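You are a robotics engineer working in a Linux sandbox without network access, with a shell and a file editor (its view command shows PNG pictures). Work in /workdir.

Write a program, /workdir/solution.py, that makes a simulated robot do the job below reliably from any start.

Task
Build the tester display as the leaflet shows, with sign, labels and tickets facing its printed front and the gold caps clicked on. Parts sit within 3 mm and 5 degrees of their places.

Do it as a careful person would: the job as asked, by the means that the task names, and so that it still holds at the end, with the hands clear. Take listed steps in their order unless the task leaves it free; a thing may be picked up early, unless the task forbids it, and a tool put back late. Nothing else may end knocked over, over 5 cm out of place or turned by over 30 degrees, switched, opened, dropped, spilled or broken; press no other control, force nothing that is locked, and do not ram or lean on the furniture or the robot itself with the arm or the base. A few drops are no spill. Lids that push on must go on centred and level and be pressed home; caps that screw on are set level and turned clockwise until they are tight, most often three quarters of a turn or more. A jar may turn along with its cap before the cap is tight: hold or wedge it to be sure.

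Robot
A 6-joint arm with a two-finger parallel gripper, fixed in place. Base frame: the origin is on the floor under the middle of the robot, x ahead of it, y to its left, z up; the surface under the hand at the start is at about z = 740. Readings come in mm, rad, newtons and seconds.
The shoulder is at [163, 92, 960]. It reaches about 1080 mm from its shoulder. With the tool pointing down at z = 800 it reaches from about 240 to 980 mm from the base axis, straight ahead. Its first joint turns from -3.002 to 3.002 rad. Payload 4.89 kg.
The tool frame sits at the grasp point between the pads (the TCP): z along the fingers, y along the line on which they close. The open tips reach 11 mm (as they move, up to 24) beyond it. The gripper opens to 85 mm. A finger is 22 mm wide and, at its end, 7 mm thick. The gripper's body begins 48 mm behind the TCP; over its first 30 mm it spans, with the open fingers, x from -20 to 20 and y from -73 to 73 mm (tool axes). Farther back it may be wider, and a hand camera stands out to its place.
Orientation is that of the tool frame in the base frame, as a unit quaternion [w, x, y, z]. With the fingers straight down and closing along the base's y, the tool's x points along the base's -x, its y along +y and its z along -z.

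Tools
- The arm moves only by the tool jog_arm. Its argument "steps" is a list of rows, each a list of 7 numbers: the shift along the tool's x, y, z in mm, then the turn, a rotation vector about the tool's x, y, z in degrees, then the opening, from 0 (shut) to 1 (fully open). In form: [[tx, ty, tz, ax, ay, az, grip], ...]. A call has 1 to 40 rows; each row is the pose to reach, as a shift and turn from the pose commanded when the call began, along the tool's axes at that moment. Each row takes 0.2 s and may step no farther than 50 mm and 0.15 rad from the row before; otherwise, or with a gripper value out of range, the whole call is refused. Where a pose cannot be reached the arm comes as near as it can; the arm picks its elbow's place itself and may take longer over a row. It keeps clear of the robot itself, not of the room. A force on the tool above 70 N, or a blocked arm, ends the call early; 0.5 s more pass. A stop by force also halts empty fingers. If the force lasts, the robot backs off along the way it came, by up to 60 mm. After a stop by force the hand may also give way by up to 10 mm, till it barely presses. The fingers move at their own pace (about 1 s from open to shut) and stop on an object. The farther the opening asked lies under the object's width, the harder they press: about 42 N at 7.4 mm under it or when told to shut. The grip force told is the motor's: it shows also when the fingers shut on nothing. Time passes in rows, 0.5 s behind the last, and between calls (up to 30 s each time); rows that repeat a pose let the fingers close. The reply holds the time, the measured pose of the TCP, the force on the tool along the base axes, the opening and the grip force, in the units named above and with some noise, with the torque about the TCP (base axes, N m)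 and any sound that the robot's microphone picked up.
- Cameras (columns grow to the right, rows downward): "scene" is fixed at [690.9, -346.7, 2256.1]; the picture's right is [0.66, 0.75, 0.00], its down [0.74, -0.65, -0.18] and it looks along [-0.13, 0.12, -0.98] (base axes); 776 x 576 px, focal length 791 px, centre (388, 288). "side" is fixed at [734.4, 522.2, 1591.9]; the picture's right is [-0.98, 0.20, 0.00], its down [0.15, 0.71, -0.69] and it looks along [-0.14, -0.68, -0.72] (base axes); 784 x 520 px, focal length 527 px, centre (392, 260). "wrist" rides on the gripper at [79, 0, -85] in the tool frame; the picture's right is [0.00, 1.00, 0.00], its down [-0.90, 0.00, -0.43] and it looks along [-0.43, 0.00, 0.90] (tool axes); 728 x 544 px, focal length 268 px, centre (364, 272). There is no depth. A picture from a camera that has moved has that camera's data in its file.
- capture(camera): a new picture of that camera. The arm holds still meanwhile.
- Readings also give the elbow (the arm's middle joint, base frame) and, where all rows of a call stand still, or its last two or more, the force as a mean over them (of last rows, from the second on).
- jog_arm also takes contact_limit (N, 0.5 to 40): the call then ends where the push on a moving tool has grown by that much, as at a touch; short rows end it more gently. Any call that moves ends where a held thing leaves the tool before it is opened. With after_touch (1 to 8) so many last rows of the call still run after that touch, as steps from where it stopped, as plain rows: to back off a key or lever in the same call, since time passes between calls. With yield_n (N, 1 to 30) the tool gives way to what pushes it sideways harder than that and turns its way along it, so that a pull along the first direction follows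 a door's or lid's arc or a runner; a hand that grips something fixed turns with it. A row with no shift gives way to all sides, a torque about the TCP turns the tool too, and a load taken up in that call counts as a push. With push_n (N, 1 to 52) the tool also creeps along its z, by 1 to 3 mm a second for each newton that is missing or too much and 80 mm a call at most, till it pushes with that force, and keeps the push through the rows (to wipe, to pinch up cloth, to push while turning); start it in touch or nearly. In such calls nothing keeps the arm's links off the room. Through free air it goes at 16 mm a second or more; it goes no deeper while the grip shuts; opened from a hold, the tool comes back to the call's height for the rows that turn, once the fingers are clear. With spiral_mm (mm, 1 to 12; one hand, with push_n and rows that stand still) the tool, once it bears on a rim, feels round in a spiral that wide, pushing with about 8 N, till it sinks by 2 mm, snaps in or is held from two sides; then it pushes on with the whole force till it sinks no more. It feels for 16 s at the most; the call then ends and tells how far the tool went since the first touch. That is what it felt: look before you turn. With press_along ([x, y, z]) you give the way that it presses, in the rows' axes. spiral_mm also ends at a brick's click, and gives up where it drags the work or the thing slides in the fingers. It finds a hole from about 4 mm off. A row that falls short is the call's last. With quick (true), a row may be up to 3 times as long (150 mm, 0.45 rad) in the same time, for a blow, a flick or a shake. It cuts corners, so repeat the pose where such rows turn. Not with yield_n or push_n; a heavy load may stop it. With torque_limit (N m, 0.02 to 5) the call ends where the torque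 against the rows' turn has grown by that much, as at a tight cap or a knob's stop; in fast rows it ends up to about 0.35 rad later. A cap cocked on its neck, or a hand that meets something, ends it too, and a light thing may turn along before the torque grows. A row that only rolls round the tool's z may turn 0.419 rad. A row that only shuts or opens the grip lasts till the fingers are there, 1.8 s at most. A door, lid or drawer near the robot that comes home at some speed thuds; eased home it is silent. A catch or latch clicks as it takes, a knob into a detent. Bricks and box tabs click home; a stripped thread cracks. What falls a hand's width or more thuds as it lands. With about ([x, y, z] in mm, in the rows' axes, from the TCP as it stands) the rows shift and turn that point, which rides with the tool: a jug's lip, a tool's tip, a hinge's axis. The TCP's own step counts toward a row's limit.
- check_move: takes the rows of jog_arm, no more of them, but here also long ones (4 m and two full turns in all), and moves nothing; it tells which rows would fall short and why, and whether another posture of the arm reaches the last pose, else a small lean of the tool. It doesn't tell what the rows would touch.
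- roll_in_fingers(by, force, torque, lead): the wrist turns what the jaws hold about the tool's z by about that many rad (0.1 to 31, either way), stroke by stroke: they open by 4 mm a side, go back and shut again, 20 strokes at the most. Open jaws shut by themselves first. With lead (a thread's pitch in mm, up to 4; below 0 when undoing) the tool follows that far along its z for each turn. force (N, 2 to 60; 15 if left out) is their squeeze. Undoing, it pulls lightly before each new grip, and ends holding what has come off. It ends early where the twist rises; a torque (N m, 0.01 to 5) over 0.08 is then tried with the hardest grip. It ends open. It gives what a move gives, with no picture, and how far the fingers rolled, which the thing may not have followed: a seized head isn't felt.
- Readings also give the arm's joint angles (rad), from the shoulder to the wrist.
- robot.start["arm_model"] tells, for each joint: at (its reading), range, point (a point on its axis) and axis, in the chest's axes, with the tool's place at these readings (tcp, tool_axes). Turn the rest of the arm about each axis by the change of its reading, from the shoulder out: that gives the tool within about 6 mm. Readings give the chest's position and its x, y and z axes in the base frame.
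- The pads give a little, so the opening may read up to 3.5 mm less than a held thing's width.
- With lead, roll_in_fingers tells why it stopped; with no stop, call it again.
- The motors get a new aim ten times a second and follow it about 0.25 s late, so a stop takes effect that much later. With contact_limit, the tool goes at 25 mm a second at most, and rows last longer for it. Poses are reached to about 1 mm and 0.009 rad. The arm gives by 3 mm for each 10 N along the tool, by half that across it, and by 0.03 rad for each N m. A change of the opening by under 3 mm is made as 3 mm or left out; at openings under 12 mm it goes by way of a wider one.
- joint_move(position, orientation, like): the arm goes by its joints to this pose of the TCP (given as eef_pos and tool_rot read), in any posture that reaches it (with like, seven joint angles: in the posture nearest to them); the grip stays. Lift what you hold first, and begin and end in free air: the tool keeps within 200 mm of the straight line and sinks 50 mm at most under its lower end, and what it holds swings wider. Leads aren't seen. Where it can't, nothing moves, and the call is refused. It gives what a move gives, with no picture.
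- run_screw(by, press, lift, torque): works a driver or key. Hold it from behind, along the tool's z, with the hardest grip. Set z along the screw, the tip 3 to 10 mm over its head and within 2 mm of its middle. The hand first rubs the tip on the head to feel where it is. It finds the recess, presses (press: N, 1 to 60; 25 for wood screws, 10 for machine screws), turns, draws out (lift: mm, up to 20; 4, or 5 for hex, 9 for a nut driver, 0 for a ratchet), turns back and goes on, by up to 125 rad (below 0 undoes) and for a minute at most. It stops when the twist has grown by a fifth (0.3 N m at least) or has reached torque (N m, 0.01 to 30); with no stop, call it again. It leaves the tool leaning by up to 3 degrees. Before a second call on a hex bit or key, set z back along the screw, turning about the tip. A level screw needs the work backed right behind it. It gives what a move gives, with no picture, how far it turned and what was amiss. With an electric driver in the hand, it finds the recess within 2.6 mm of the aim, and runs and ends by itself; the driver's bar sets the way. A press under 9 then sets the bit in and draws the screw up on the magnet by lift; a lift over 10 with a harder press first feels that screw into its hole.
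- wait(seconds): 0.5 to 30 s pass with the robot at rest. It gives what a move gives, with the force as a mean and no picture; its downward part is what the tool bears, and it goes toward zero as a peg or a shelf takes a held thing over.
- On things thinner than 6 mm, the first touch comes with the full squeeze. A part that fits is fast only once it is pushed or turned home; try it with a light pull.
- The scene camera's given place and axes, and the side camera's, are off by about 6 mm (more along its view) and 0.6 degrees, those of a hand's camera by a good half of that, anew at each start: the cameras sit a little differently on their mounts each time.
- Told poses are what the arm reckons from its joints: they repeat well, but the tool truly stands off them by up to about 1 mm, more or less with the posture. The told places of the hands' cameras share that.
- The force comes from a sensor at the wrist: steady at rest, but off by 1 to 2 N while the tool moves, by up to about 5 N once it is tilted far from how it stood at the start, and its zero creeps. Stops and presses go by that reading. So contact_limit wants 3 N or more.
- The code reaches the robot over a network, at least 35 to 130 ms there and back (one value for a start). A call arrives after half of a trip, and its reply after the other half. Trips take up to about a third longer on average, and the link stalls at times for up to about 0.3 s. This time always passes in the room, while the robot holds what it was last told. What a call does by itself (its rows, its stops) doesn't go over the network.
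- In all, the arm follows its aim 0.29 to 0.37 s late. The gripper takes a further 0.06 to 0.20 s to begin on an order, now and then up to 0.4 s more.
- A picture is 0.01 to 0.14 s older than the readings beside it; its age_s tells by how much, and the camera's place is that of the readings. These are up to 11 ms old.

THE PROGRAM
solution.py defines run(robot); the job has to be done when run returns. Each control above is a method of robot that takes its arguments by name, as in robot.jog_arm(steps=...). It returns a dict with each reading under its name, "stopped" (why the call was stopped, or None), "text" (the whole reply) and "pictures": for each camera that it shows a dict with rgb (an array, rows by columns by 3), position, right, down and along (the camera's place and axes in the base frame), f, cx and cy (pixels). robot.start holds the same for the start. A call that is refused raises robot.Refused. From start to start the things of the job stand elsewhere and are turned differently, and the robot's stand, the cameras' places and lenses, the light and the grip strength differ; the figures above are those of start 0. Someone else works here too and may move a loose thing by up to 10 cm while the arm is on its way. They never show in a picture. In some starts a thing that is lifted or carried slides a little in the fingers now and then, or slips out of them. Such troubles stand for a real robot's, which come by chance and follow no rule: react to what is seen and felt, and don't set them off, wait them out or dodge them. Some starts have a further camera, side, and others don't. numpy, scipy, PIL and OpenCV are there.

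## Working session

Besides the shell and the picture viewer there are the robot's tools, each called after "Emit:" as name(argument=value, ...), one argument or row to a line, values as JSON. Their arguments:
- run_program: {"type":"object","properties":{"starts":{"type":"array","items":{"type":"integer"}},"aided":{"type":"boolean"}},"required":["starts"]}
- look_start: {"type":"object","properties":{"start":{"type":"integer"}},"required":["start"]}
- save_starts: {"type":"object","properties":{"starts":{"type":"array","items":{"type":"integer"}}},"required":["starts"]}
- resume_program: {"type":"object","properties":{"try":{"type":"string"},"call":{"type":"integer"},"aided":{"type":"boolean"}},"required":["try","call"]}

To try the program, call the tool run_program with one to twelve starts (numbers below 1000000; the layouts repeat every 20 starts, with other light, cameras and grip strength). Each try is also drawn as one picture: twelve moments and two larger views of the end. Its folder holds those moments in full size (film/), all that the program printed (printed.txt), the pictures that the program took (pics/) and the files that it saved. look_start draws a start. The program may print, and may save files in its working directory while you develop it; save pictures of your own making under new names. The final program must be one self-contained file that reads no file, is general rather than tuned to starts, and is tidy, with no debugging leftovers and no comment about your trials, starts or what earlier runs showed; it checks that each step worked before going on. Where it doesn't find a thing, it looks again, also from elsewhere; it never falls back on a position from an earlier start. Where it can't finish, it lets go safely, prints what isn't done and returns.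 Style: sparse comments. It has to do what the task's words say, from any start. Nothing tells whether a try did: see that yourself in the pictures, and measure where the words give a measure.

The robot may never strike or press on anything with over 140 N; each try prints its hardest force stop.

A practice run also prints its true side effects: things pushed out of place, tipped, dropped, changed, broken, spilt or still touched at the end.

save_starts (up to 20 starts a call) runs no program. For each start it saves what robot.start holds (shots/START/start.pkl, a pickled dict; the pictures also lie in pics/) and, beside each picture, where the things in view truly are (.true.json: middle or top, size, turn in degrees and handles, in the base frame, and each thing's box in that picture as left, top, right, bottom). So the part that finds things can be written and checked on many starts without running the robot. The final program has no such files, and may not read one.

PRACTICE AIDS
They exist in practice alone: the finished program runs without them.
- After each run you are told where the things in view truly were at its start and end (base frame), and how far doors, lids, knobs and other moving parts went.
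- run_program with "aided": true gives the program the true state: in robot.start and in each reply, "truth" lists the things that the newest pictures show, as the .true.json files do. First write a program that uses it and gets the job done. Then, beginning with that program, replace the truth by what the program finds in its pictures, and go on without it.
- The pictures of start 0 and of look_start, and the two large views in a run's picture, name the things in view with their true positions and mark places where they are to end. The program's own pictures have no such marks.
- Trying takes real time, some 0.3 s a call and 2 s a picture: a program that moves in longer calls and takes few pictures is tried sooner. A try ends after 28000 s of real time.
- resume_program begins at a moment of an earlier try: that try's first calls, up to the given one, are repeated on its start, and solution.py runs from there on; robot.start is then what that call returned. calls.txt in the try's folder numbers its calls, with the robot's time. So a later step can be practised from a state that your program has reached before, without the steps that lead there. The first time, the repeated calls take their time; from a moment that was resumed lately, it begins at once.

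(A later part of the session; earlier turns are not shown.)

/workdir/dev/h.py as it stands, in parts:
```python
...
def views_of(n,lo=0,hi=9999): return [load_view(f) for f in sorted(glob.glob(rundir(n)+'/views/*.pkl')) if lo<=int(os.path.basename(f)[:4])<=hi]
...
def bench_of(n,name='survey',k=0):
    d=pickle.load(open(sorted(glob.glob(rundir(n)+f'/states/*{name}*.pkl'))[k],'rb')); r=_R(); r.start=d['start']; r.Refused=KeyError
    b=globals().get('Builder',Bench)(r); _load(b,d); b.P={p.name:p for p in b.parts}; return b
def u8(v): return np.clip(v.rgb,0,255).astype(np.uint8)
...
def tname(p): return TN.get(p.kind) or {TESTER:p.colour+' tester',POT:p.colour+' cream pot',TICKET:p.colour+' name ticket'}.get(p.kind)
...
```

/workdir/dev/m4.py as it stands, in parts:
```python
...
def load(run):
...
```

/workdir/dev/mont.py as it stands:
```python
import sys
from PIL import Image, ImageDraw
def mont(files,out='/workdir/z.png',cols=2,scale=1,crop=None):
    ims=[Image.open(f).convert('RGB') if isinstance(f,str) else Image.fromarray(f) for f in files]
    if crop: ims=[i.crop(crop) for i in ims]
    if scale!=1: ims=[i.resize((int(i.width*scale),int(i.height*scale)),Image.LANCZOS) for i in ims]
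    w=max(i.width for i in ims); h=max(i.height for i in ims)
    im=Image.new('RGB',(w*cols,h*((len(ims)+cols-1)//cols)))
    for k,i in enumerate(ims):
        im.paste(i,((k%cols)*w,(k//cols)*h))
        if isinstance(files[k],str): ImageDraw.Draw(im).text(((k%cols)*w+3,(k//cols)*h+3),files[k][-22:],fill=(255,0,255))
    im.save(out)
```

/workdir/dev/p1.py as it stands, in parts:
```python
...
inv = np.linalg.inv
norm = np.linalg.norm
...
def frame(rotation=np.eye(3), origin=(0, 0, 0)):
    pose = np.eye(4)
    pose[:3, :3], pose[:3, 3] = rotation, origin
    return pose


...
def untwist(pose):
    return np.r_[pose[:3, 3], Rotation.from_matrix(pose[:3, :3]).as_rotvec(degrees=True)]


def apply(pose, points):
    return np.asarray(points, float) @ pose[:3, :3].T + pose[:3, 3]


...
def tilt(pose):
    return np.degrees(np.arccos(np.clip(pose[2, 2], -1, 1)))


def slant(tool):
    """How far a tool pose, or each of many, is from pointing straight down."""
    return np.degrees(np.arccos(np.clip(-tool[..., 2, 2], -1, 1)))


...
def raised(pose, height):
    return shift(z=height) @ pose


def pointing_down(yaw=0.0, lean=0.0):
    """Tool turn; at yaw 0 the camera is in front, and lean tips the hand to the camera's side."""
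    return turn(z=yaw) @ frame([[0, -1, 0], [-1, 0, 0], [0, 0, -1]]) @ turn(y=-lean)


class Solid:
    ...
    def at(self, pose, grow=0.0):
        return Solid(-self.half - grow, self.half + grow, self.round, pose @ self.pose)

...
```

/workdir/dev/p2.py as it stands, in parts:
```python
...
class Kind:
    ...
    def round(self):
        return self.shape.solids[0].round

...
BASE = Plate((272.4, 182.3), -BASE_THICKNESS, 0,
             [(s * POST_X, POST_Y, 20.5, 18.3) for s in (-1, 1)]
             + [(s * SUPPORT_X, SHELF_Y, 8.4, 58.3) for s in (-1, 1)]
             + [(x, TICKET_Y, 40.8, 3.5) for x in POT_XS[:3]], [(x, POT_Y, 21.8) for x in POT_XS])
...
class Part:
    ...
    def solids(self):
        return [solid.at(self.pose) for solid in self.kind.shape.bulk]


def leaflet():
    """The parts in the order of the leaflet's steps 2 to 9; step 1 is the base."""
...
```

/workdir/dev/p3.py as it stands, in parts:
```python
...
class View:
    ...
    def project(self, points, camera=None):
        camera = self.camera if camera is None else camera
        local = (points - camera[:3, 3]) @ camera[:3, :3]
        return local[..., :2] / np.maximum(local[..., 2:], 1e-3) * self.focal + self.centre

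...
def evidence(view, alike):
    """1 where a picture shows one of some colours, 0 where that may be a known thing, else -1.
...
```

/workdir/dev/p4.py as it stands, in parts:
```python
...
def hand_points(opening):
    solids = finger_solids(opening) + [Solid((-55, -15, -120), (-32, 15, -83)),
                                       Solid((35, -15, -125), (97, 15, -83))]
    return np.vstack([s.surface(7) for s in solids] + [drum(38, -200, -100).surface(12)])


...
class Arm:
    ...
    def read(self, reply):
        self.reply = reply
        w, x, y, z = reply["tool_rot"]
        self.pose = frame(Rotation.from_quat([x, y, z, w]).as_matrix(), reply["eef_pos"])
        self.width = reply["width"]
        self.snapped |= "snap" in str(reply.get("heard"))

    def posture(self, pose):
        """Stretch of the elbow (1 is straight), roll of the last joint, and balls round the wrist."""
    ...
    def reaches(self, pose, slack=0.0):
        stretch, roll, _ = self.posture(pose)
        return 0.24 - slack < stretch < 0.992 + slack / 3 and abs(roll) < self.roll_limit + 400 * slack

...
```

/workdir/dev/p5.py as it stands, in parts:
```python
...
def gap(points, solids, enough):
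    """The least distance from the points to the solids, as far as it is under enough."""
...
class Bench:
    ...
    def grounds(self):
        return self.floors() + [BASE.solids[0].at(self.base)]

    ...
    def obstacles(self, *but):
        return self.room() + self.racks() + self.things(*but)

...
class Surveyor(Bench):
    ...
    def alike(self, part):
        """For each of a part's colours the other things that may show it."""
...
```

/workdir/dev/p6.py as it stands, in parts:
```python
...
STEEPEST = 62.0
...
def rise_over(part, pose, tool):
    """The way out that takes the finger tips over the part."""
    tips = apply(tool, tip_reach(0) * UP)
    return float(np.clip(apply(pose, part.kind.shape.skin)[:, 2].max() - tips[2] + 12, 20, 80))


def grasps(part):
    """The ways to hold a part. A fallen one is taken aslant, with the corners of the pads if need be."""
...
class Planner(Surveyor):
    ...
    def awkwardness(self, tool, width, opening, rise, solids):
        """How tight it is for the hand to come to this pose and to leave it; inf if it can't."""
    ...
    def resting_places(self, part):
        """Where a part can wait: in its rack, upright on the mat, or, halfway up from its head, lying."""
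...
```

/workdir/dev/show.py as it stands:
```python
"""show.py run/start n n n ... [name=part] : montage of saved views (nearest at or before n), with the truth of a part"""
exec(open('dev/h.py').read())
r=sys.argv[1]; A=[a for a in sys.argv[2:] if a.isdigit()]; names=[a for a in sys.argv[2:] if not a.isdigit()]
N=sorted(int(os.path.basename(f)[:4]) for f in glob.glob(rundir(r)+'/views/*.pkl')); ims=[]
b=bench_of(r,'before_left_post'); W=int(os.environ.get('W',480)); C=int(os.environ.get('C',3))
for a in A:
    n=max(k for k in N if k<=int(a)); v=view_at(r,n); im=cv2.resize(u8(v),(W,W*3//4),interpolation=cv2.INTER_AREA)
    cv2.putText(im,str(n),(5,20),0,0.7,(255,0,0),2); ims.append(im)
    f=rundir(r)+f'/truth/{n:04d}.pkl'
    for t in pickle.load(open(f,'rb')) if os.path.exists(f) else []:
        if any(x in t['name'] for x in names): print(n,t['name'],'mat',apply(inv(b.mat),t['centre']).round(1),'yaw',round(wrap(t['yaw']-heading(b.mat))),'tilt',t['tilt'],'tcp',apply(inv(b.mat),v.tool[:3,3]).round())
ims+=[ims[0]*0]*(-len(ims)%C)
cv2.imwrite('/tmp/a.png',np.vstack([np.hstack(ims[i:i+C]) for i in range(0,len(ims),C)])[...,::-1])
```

```bash
cd /workdir; cat > dev/np_t.py <<'EOF'
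exec(open('dev/h.py').read())
import collections
for r,st,name in (('19/5','0201_before','right cap'),('19/3','0642_before','pink tester'),('19/1','1812_before','green ticket')):
    b=bench_of(r,st); p=b.P[name]
    print('==',r,name,untwist(inv(b.mat)@p.pose),'tilt',tilt(p.pose),'stretch',b.arm.posture(frame(pointing_down()[:3,:3],p.pose[:3,3]))[0])
    G=list(grasps(p)); solids=b.obstacles(p,BASE)+[BASE.solids[0].at(raised(b.base,-2))]
    why=collections.Counter(); ok=[]
    for g in G:
        t=p.pose@g.entry
        if slant(t)>STEEPEST: why['slant']+=1; continue
        if not b.arm.reaches(t): why['reach']+=1; continue
        if gap(apply(t,hand_points(round(g.width))),b.grounds(),0)<-0.8: why['ground']+=1; continue
        a=b.awkwardness(t,g.width,g.opening,rise_over(p,p.pose,t),solids)
        if a==np.inf: why['tight']+=1; continue
        ok.append((round(slant(t)),round(float(np.degrees(np.arccos(-g.tool[2,2])))),round(g.cost,1),round(a,1)))
    print(len(G),why,len(ok),sorted(set(ok))[:30])
    print('lowest',gap(apply(p.pose,p.kind.shape.skin),b.grounds(),9))
    goals=b.resting_places(p); print(len(goals),{tuple(apply(inv(b.mat),g.pose[:3,3]).round()) for g in goals})
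EOF
python3 dev/np_t.py
```

```text
== 19/5 right cap [165.64  94.15  12.21  33.97 -83.64  32.92] tilt 88.63799962048206 stretch 0.7817153765779934
1428 Counter({'slant': 726, 'ground': 337, 'tight': 174, 'reach': 124}) 67 [(12, 85, 1.3, np.float64(5.7)), (12, 85, 2.5, np.float64(1.6)), (12, 85, 3.0, np.float64(0.7)), (18, 75, 1.3, np.float64(4.8)), (18, 75, 2.5, np.float64(1.8)), (18, 75, 3.0, np.float64(1.1)), (22, 85, 2.5, np.float64(0.5)), (22, 85, 3.0, 0.0), (25, 75, 2.5, np.float64(0.2)), (25, 75, 3.0, 0.0), (26, 65, 1.3, np.float64(6.5)), (26, 65, 2.5, np.float64(2.2)), (26, 65, 3.0, np.float64(1.5)), (27, 105, 2.5, np.float64(17.0)), (27, 105, 3.0, np.float64(10.8)), (31, 65, 2.5, np.float64(0.4)), (31, 65, 3.0, 0.0), (31, 85, 3.0, 0.0), (32, 95, 3.0, np.float64(10.0)), (34, 55, 2.5, np.float64(15.8)), (34, 55, 3.0, np.float64(13.1)), (34, 75, 3.0, 0.0), (35, 55, 1.3, np.float64(10.6)), (35, 55, 2.5, np.float64(2.8)), (35, 55, 3.0, np.float64(2.2)), (35, 105, 3.0, np.float64(2.8)), (38, 65, 3.0, np.float64(0.1)), (39, 55, 2.5, np.float64(0.6)), (39, 55, 3.0, np.float64(0.1)), (44, 55, 3.0, np.float64(1.1))]
lowest -2.7533531010703882e-14
60 {(np.float64(200.0), np.float64(60.0), np.float64(0.0)), (np.float64(280.0), np.float64(-20.0), np.float64(0.0)), (np.float64(-220.0), np.float64(-100.0), np.float64(0.0)), (np.float64(-220.0), np.float64(-40.0), np.float64(0.0)), (np.float64(-220.0), np.float64(20.0), np.float64(0.0))}
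== 19/3 pink tester [ 205.56   79.4    14.83 -111.32   16.84 -108.09] tilt 89.76909794156796 stretch 0.6376394390411797
2328 Counter({'tight': 1104, 'ground': 710, 'slant': 464, 'reach': 27}) 23 [(16, 85, 2.3, np.float64(7.2)), (16, 85, 3.5, np.float64(0.9)), (16, 85, 4.0, np.float64(0.6)), (16, 95, 2.3, np.float64(17.8)), (26, 85, 3.5, np.float64(0.3)), (26, 85, 4.0, 0.0), (29, 75, 3.5, np.float64(10.6)), (29, 75, 4.0, np.float64(4.9)), (36, 85, 4.0, np.float64(0.0)), (38, 75, 4.0, np.float64(9.7)), (51, 135, 3.5, np.float64(9.3)), (51, 135, 4.0, np.float64(9.1)), (55, 135, 4.0, np.float64(8.9))]
lowest 2.042810365310288e-14
60 {(np.float64(-140.0), np.float64(-100.0), np.float64(0.0)), (np.float64(-80.0), np.float64(-100.0), np.float64(0.0)), (np.float64(-20.0), np.float64(-100.0), np.float64(0.0)), (np.float64(40.0), np.float64(-100.0), np.float64(0.0)), (np.float64(100.0), np.float64(-100.0), np.float64(0.0))}
== 19/1 green ticket [ 66.71 -58.58   1.5  -90.     0.41  -0.41] tilt 90.00000164796009 stretch 0.4891057809500301
124 Counter({'reach': 51, 'ground': 48, 'slant': 22, 'tight': 1}) 2 [(5, 85, 3.0, np.float64(0.9)), (15, 75, 3.0, np.float64(6.6))]
lowest 3.6415315207705135e-14
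62 {(np.float64(60.0), np.float64(-100.0), np.float64(0.0)), (np.float64(0.0), np.float64(-100.0), np.float64(0.0)), (np.float64(299.0), np.float64(-125.0), np.float64(4.0)), (np.float64(280.0), np.float64(-20.0), np.float64(0.0)), (np.float64(-60.0), np.float64(-100.0), np.float64(0.0)), (np.float64(220.0), np.float64(-20.0), np.float64(0.0))}
```

```bash
cd /workdir; for d in runs/01[5-9]_*; do [ -f $d/dbg.txt ] && grep -n -B4 'TROUBLE a move stopped' $d/dbg.txt | grep -v injected | grep -E 'TROUBLE a move|jog.*(slip|left|leav)' | cut -c1-230 | sed "s|^|$(basename $d) |" | head -6; done | head -40; grep -h -m1 -E 'slip|left the' runs/018_start7/texts.txt | cut -c1-700
```

```text
015_start0 321-2 #168 t=320 c=50   jog 24 {} [-0. -0. -0.  0.  0.  0.] [0.60 0.00 0.30] 0.00 33.50 stopped in row 9: the held thing left the tool; the commanded pose is now the measured one 
015_start0 322:1 #168 t=320 c=50 TROUBLE a move stopped (stopped in row 9: the held thing left the tool; the commanded pose is now the measured one) 0.00
015_start7 341-2 #167 t=332 c=53   jog 26 {} [ 0.  0.  0. -0. -0. -0.] [0.30 0.80 0.00] 0.00 20.50 stopped in row 14: the held thing left the tool; the commanded pose is now the measured on 
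015_start7 342:1 #167 t=332 c=53 TROUBLE a move stopped (stopped in row 14: the held thing left the tool; the commanded pose is now the measured one) 0.00
017_start10 425-2 #244 t=472 c=51   jog 37 {} [-0.  0. -0. -0. -0. -0.] [0.20 -0.70 0.20] 20.40 0.10 stopped in row 13: the held thing left the tool; the commanded pose is now the measured on thud
017_start10 426:1 #244 t=472 c=51 TROUBLE a move stopped (stopped in row 13: the held thing left the tool; the commanded pose is now the measured one) 20.40
017_start11 487:1 #285 t=480 c=54 TROUBLE a move stopped (stopped in row 5: the held thing left the tool; the commanded pose is now the measured one) 42.40
017_start15 347-2 #187 t=376 c=50   jog 10 {} [-0.  0. -0.  0. -0. -0.] [-0.50 0.00 -0.30] 20.70 0.10 stopped in row 4: the held thing left the tool; the commanded pose is now the measured one 
017_start15 348:1 #187 t=376 c=50 TROUBLE a move stopped (stopped in row 4: the held thing left the tool; the commanded pose is now the measured one) 20.70
017_start18 342-2 #138 t=288 c=67   jog 1 {} [ 0. -0. -0.  0.  0.  0.] [-1.00 -0.30 -1.30] 0.00 28.60 stopped in row 1: the held thing left the tool; the commanded pose is now the measured one 
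017_start18 343:1 #138 t=288 c=67 TROUBLE a move stopped (stopped in row 1: the held thing left the tool; the commanded pose is now the measured one) 0.00
017_start21 425-2 #244 t=432 c=52   jog 27 {} [ 0.  0.  0. -0. -0.  0.] [-0.60 0.20 -0.50] 19.70 0.00 stopped in row 13: the held thing left the tool; the commanded pose is now the measured on thud
017_start21 426:1 #244 t=432 c=52 TROUBLE a move stopped (stopped in row 13: the held thing left the tool; the commanded pose is now the measured one) 19.70
018_start0 110-2 #44 t=125 c=45   jog 14 {} [-0.  0.  0.  0.  0.  0.] [0.00 -0.50 -0.50] 9.30 0.00 stopped in row 11: the held thing left the tool; the commanded pose is now the measured on 
018_start0 111:1 #44 t=125 c=45 TROUBLE a move stopped (stopped in row 11: the held thing left the tool; the commanded pose is now the measured one)
018_start18 179-2 #92 t=204 c=50   jog 21 {} [ 0. -0.  0. -0.  0.  0.] [-1.90 0.10 -0.90] 0.00 30.30 stopped in row 11: the held thing left the tool; the commanded pose is now the measured on thud
018_start18 180:1 #92 t=204 c=50 TROUBLE a move stopped (stopped in row 11: the held thing left the tool; the commanded pose is now the measured one)
018_start21 922-2 #577 t=893 c=88   jog 27 {} [ 0. -0.  0. -0.  0.  0.] [0.00 -0.50 -1.60] 20.40 0.00 stopped in row 7: the held thing left the tool; the commanded pose is now the measured one thud
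018_start21 923:1 #577 t=893 c=88 TROUBLE a move stopped (stopped in row 7: the held thing left the tool; the commanded pose is now the measured one)
018_start21 1124-2 #703 t=1102 c=98   jog 40 {} [-0.  0.  0.  0.  0.  0.] [0.20 -0.30 -0.90] 39.10 0.10 stopped in row 40: the held thing left the tool; the commanded pose is now the measured on 
018_start21 1125:1 #703 t=1102 c=98 TROUBLE a move stopped (stopped in row 40: the held thing left the tool; the commanded pose is now the measured one)
018_start7 352-2 #205 t=394 c=57   jog 26 {} [0. 0. 0. 0. 0. 0.] [0.60 0.60 0.10] 0.00 19.90 stopped in row 15: the held thing left the tool; the commanded pose is now the measured on 
018_start7 353:1 #205 t=394 c=57 TROUBLE a move stopped (stopped in row 15: the held thing left the tool; the commanded pose is now the measured one)
019_start1 290-2 #129 t=300 c=69   jog 18 {} [ 0.  0.  0.  0.  0. -0.] [-0.50 -0.40 -1.30] 0.00 31.50 stopped in row 5: the held thing left the tool; the commanded pose is now the measured one 
019_start1 291:1 #129 t=300 c=69 TROUBLE a move stopped (stopped in row 5: the held thing left the tool; the commanded pose is now the measured one)
019_start1 1271-2 #580 t=1676 c=461   jog 16 {} [-0.  0.  0. -0.  0.  0.] [0.00 -0.20 -1.20] 14.30 0.00 stopped in row 13: the held thing left the tool; the commanded pose is now the measured on thud
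019_start1 1272:1 #580 t=1676 c=461 TROUBLE a move stopped (stopped in row 13: the held thing left the tool; the commanded pose is now the measured one)
019_start1 2571-2 #1348 t=3620 c=716   jog 24 {} [0. 0. 0. 0. 0. 0.] [0.20 -0.40 -1.80] 0.00 32.00 stopped in row 6: the held thing left the tool; the commanded pose is now the measured one 
019_start1 2572:1 #1348 t=3620 c=716 TROUBLE a move stopped (stopped in row 6: the held thing left the tool; the commanded pose is now the measured one)
stopped in row 15: the held thing left the tool; the commanded pose is now the measured one
```

View /workdir/start0/pics/000_scene.png

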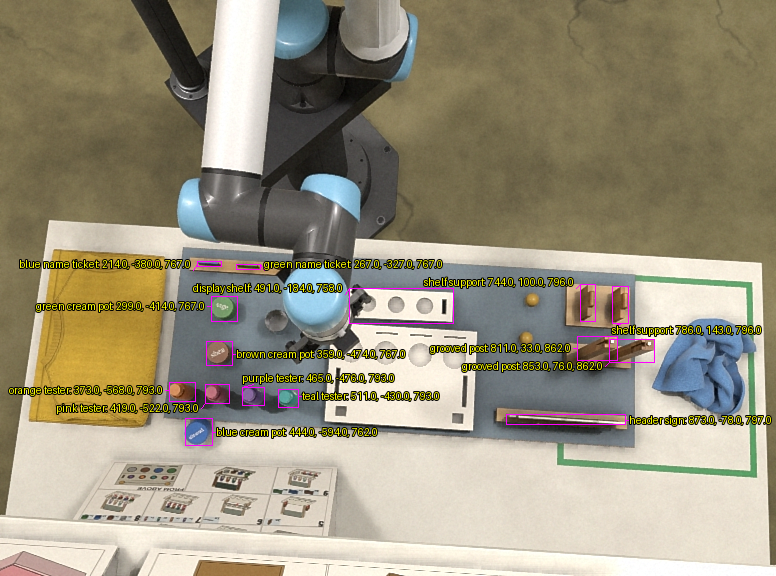

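```bash
cd /workdir
cat > dev/cases.py <<'EOF'
exec(open('dev/h.py').read())
seen={}
for d in sorted(glob.glob('runs/01[89]_*')+glob.glob('runs/0[2-9]?_*')):
    r=f"{int(d[5:8])}/{d.split('start')[1]}"
    for f in sorted(glob.glob(d+'/states/*searched*')):
        s=pickle.load(open(f,'rb')); n=int(os.path.basename(f)[:4]); name=os.path.basename(f)[14:-4].replace('_',' ')
        p=[q for q in leaflet() if q.name==name][0]; m=s['extra']['middle']
        if s['extra'].get('close',5)<3: continue
        tf=d+f'/truth/{n:04d}.pkl'; T=[t for t in pickle.load(open(tf,'rb')) if t['name']==tname(p)] if os.path.exists(tf) else []
        if tname(p) and os.path.exists(tf):
            T=[t for t in T if norm(m-t['centre'])<30+p.kind.shape.radius*.6]
            if not T: continue
            t=min(T,key=lambda t:norm(m-t['centre'])); key=(r,p.kind,tuple(np.round(np.array(t['centre'])/4)))
            info=f"{apply(inv(s['mat']),t['centre']).round()} tilt {t['tilt']} blob off {(m-t['centre']).round()}"
        else:
            key=(r,p.kind,tuple(np.round(m[:2]/40))); info=f"? {apply(inv(s['mat']),m).round()}"
        if key not in seen: seen[key]=1; print(r,n,name,info)
EOF
python3 dev/cases.py | head -90
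```

```text
18/0 71 left post [-138.  200.    7.] tilt 94 blob off [-19.  45.   6.]
18/21 395 right cap ? [-214. -100.   14.]
18/21 407 right cap ? [472. -23.  74.]
18/7 232 right support [-146.  -44.   20.] tilt 90 blob off [2. 2. 6.]
18/7 605 green ticket [-102.  -19.   27.] tilt 90 blob off [-6.  5.  4.]
19/1 69 left post [-205.  100.   24.] tilt 82 blob off [ 2.  1. -1.]
19/1 156 sign [-300.  174.    6.] tilt 108 blob off [-15.  18.  45.]
19/1 618 left cap ? [-267.  104.   29.]
19/1 629 left cap ? [-175. -106.   14.]
19/1 661 left cap ? [-181.  -95.   15.]
19/1 673 left cap ? [473.   1.  76.]
19/1 683 left cap ? [-185.  122.   13.]
19/1 692 brown ticket [ 226. -125.   18.] tilt 0 blob off [6. 6. 6.]
19/1 744 left cap ? [-204.  108.   27.]
19/1 837 left cap ? [-390.    2.   30.]
19/1 890 left cap ? [-214. -114.  124.]
19/1 952 left cap ? [472. -22.  74.]
19/1 1007 left cap ? [-362.  119.   23.]
19/1 1163 left cap ? [-247.  105.   31.]
19/1 1397 left cap ? [-398.  120.   23.]
19/1 1408 right support [-335.  -23.   50.] tilt 80 blob off [-9. 11. -5.]
19/1 1627 green pot [54. 16. 44.] tilt 0 blob off [1. 1. 4.]
19/1 1800 left cap ? [-309.  120.   23.]
19/1 1811 green ticket [ 68. -45.   1.] tilt 90 blob off [-1.  3.  7.]
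19/1 1876 green ticket [ 69. -46.   1.] tilt 90 blob off [-1.  5.  7.]
19/1 1930 left cap ? [-340.  120.   23.]
19/1 1973 green ticket [ 68. -48.   1.] tilt 90 blob off [-2.  5.  8.]
19/1 2135 green ticket [ -8. -49.   1.] tilt 90 blob off [-3.  3.  7.]
19/1 2200 green ticket [ -8. -50.   1.] tilt 90 blob off [-2.  4.  7.]
19/1 2265 green ticket [ -8. -51.   1.] tilt 90 blob off [-0.  3.  7.]
19/1 2395 green ticket [ -7. -54.   1.] tilt 90 blob off [-1.  4.  7.]
19/1 2438 left cap ? [-309.  108.   29.]
19/1 2525 green ticket [ -8. -56.   1.] tilt 90 blob off [-1.  2.  7.]
19/2 120 sign [-303.  170.    7.] tilt 108 blob off [-40.   8.  47.]
19/3 117 sign [-219.  126.   23.] tilt 90 blob off [-26.  -3.  29.]
19/3 300 sign [-16. 137. 123.] tilt 134 blob off [ 56. -36. -59.]
19/3 641 pink tester [249.  86.  15.] tilt 90 blob off [4. 8. 7.]
19/3 908 pink tester [247.  83.  15.] tilt 90 blob off [3. 8. 7.]
19/3 1073 pink tester [246.  87.  15.] tilt 90 blob off [2. 7. 6.]
19/3 1752 brown ticket [ 37. -11.  27.] tilt 90 blob off [-2.  2.  6.]
19/3 1815 brown ticket [ 39. -29.  14.] tilt 12 blob off [-1.  3.  5.]
19/3 1868 brown ticket [ 39. -31.  14.] tilt 17 blob off [ 1. -1. -0.]
19/4 88 right post [-113.  136.  117.] tilt 0 blob off [-57.  28. -37.]
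19/4 118 right post [-88. -73.  33.] tilt 94 blob off [ 9. -9.  1.]
19/4 274 left support [-263.   38.   29.] tilt 90 blob off [-2.  2.  2.]
19/4 521 left support [-264.   38.   29.] tilt 90 blob off [-2.  6. -0.]
19/5 200 right cap ? [159.  87.  14.]
19/5 230 right cap ? [161.  38.  14.]
19/5 272 right cap ? [473.   4.  76.]
19/5 282 right cap ? [-185.  120.   13.]
19/5 380 right cap ? [473. -21.  74.]
19/5 390 right cap ? [-287.  102.   33.]
19/5 554 right cap ? [16. 91. 38.]
19/5 576 right cap ? [-216.  110.   31.]
19/5 609 right cap ? [  6. 103.  38.]
19/5 632 right cap ? [472. -33.  74.]
19/5 685 right cap ? [398. 135.  76.]
19/5 840 right cap ? [-10. 128.  38.]
19/5 862 right cap ? [-326.  115.   26.]
19/5 895 right cap ? [-12. 134.  38.]
19/5 1408 right cap ? [-390.  -99.   29.]
19/5 1419 steel cup ? [-112.  201.   70.]
19/5 1430 steel cup ? [-494. -110.   36.]
19/5 1439 steel cup ? [344.  28. 125.]
19/5 1480 steel cup ? [-128.  236.   68.]
19/5 1491 steel cup ? [-130. -148.   42.]
19/5 1500 steel cup ? [ 264. -115.   31.]
19/5 1619 steel cup ? [ 441. -189.   41.]
19/5 1629 steel cup ? [-163.  211.   67.]
19/5 1640 steel cup ? [ -37. -216.  116.]
19/5 1692 right cap ? [-362.  120.   23.]
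19/5 1701 steel cup ? [ 95. -61.  25.]
19/5 1723 steel cup ? [-499.   66.   35.]
19/5 1772 right cap ? [-395.  -65.   18.]
19/5 1792 steel cup ? [505. 266.  27.]
19/5 1803 steel cup ? [-113. -200.   -7.]
19/5 1841 steel cup ? [-93. 206.  68.]
19/5 1850 steel cup ? [  50. -150.   39.]
19/5 1859 steel cup ? [145. -92. 121.]
19/5 1975 steel cup ? [   8. -215.  115.]
19/5 1987 steel cup ? [ 447. -220.   90.]
19/5 2069 steel cup ? [  66. -123.  122.]
19/5 2326 steel cup ? [-59. 186.  68.]
19/5 2344 steel cup ? [ 61. -40. 125.]
19/5 2422 steel cup ? [106.  10.  94.]
19/5 2562 steel cup ? [ 125. -214.  117.]
19/5 2573 steel cup ? [-177. -197.    3.]
19/5 2838 right cap ? [-246.  102.   32.]
19/5 3467 right cap ? [-367.  105.   28.]
19/5 3554 right cap ? [-273.  101.   30.]
```

```bash
cd /workdir; W=364 C=4 python3 dev/show.py 19/1 148 150 154 156; cp /tmp/a.png /tmp/a1.png; W=364 C=4 python3 dev/show.py 19/3 109 111 115 117; cp /tmp/a.png /tmp/a2.png;  W=364 C=4 python3 dev/show.py 19/5 192 194 198 200; cp /tmp/a.png /tmp/a3.png; python3 -c "
import cv2,numpy as np
cv2.imwrite('/tmp/a.png',np.vstack([cv2.imread(f'/tmp/a{i}.png') for i in (1,2,3)]))"
```

```text
(no output)
```

View /tmp/a.png

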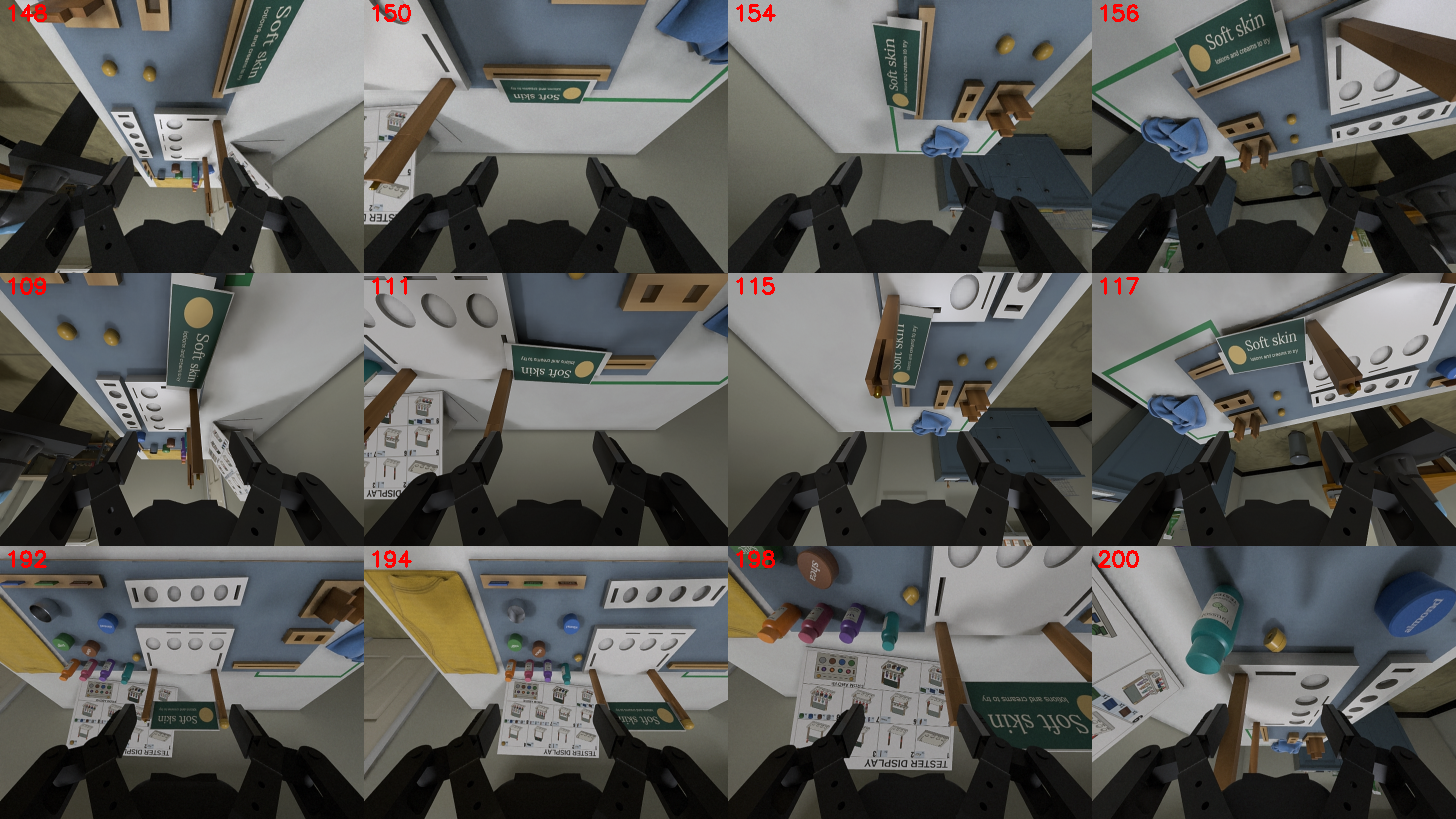

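```bash
cd /workdir; python3 dev/cases.py | tail -n +91 | grep -v '?' | head -20; cat > dev/ev_t.py <<'EOF'
exec(open('dev/h.py').read())
rows=[]
for r,n,name in (('19/4',274,'left support'),('19/5',200,'right cap'),('19/5',554,'right cap'),('19/5',1701,'steel cup'),('19/3',1752,'brown ticket')):
    b=bench_of(r,f'{n:04d}_searched'); p=b.P[name]; p.pose=None; V=views_of(r,n-14,n)[-b.extra.get('close',5):]; m=b.extra['middle']
    S=int(p.kind.shape.radius*1.6+14); row=[]
    for v in (V*2)[:5]:
        e=evidence(v,b.alike(p)); c=np.clip(v.project(m).astype(int),S,[728-S,544-S]); sl=np.s_[c[1]-S:c[1]+S,c[0]-S:c[0]+S]
        row+=[cv2.resize(u8(v)[sl],(150,150),interpolation=cv2.INTER_CUBIC),cv2.resize(np.uint8(np.dstack([e[sl]]*3)*100+128),(150,150))]
    rows.append(np.hstack(row))
cv2.imwrite('/tmp/a.png',np.vstack(rows)[...,::-1])
EOF
python3 dev/ev_t.py
```

```text
19/6 115 sign [ -3. 117.  27.] tilt 90 blob off [-32.  12.  36.]
19/6 147 sign [-14.  77.  27.] tilt 90 blob off [-26.   3.  37.]
19/6 318 sign [-15.  73.  27.] tilt 90 blob off [-36.   9.  36.]
19/6 516 sign [-15.  71.  27.] tilt 90 blob off [-22.  -0.  38.]
```

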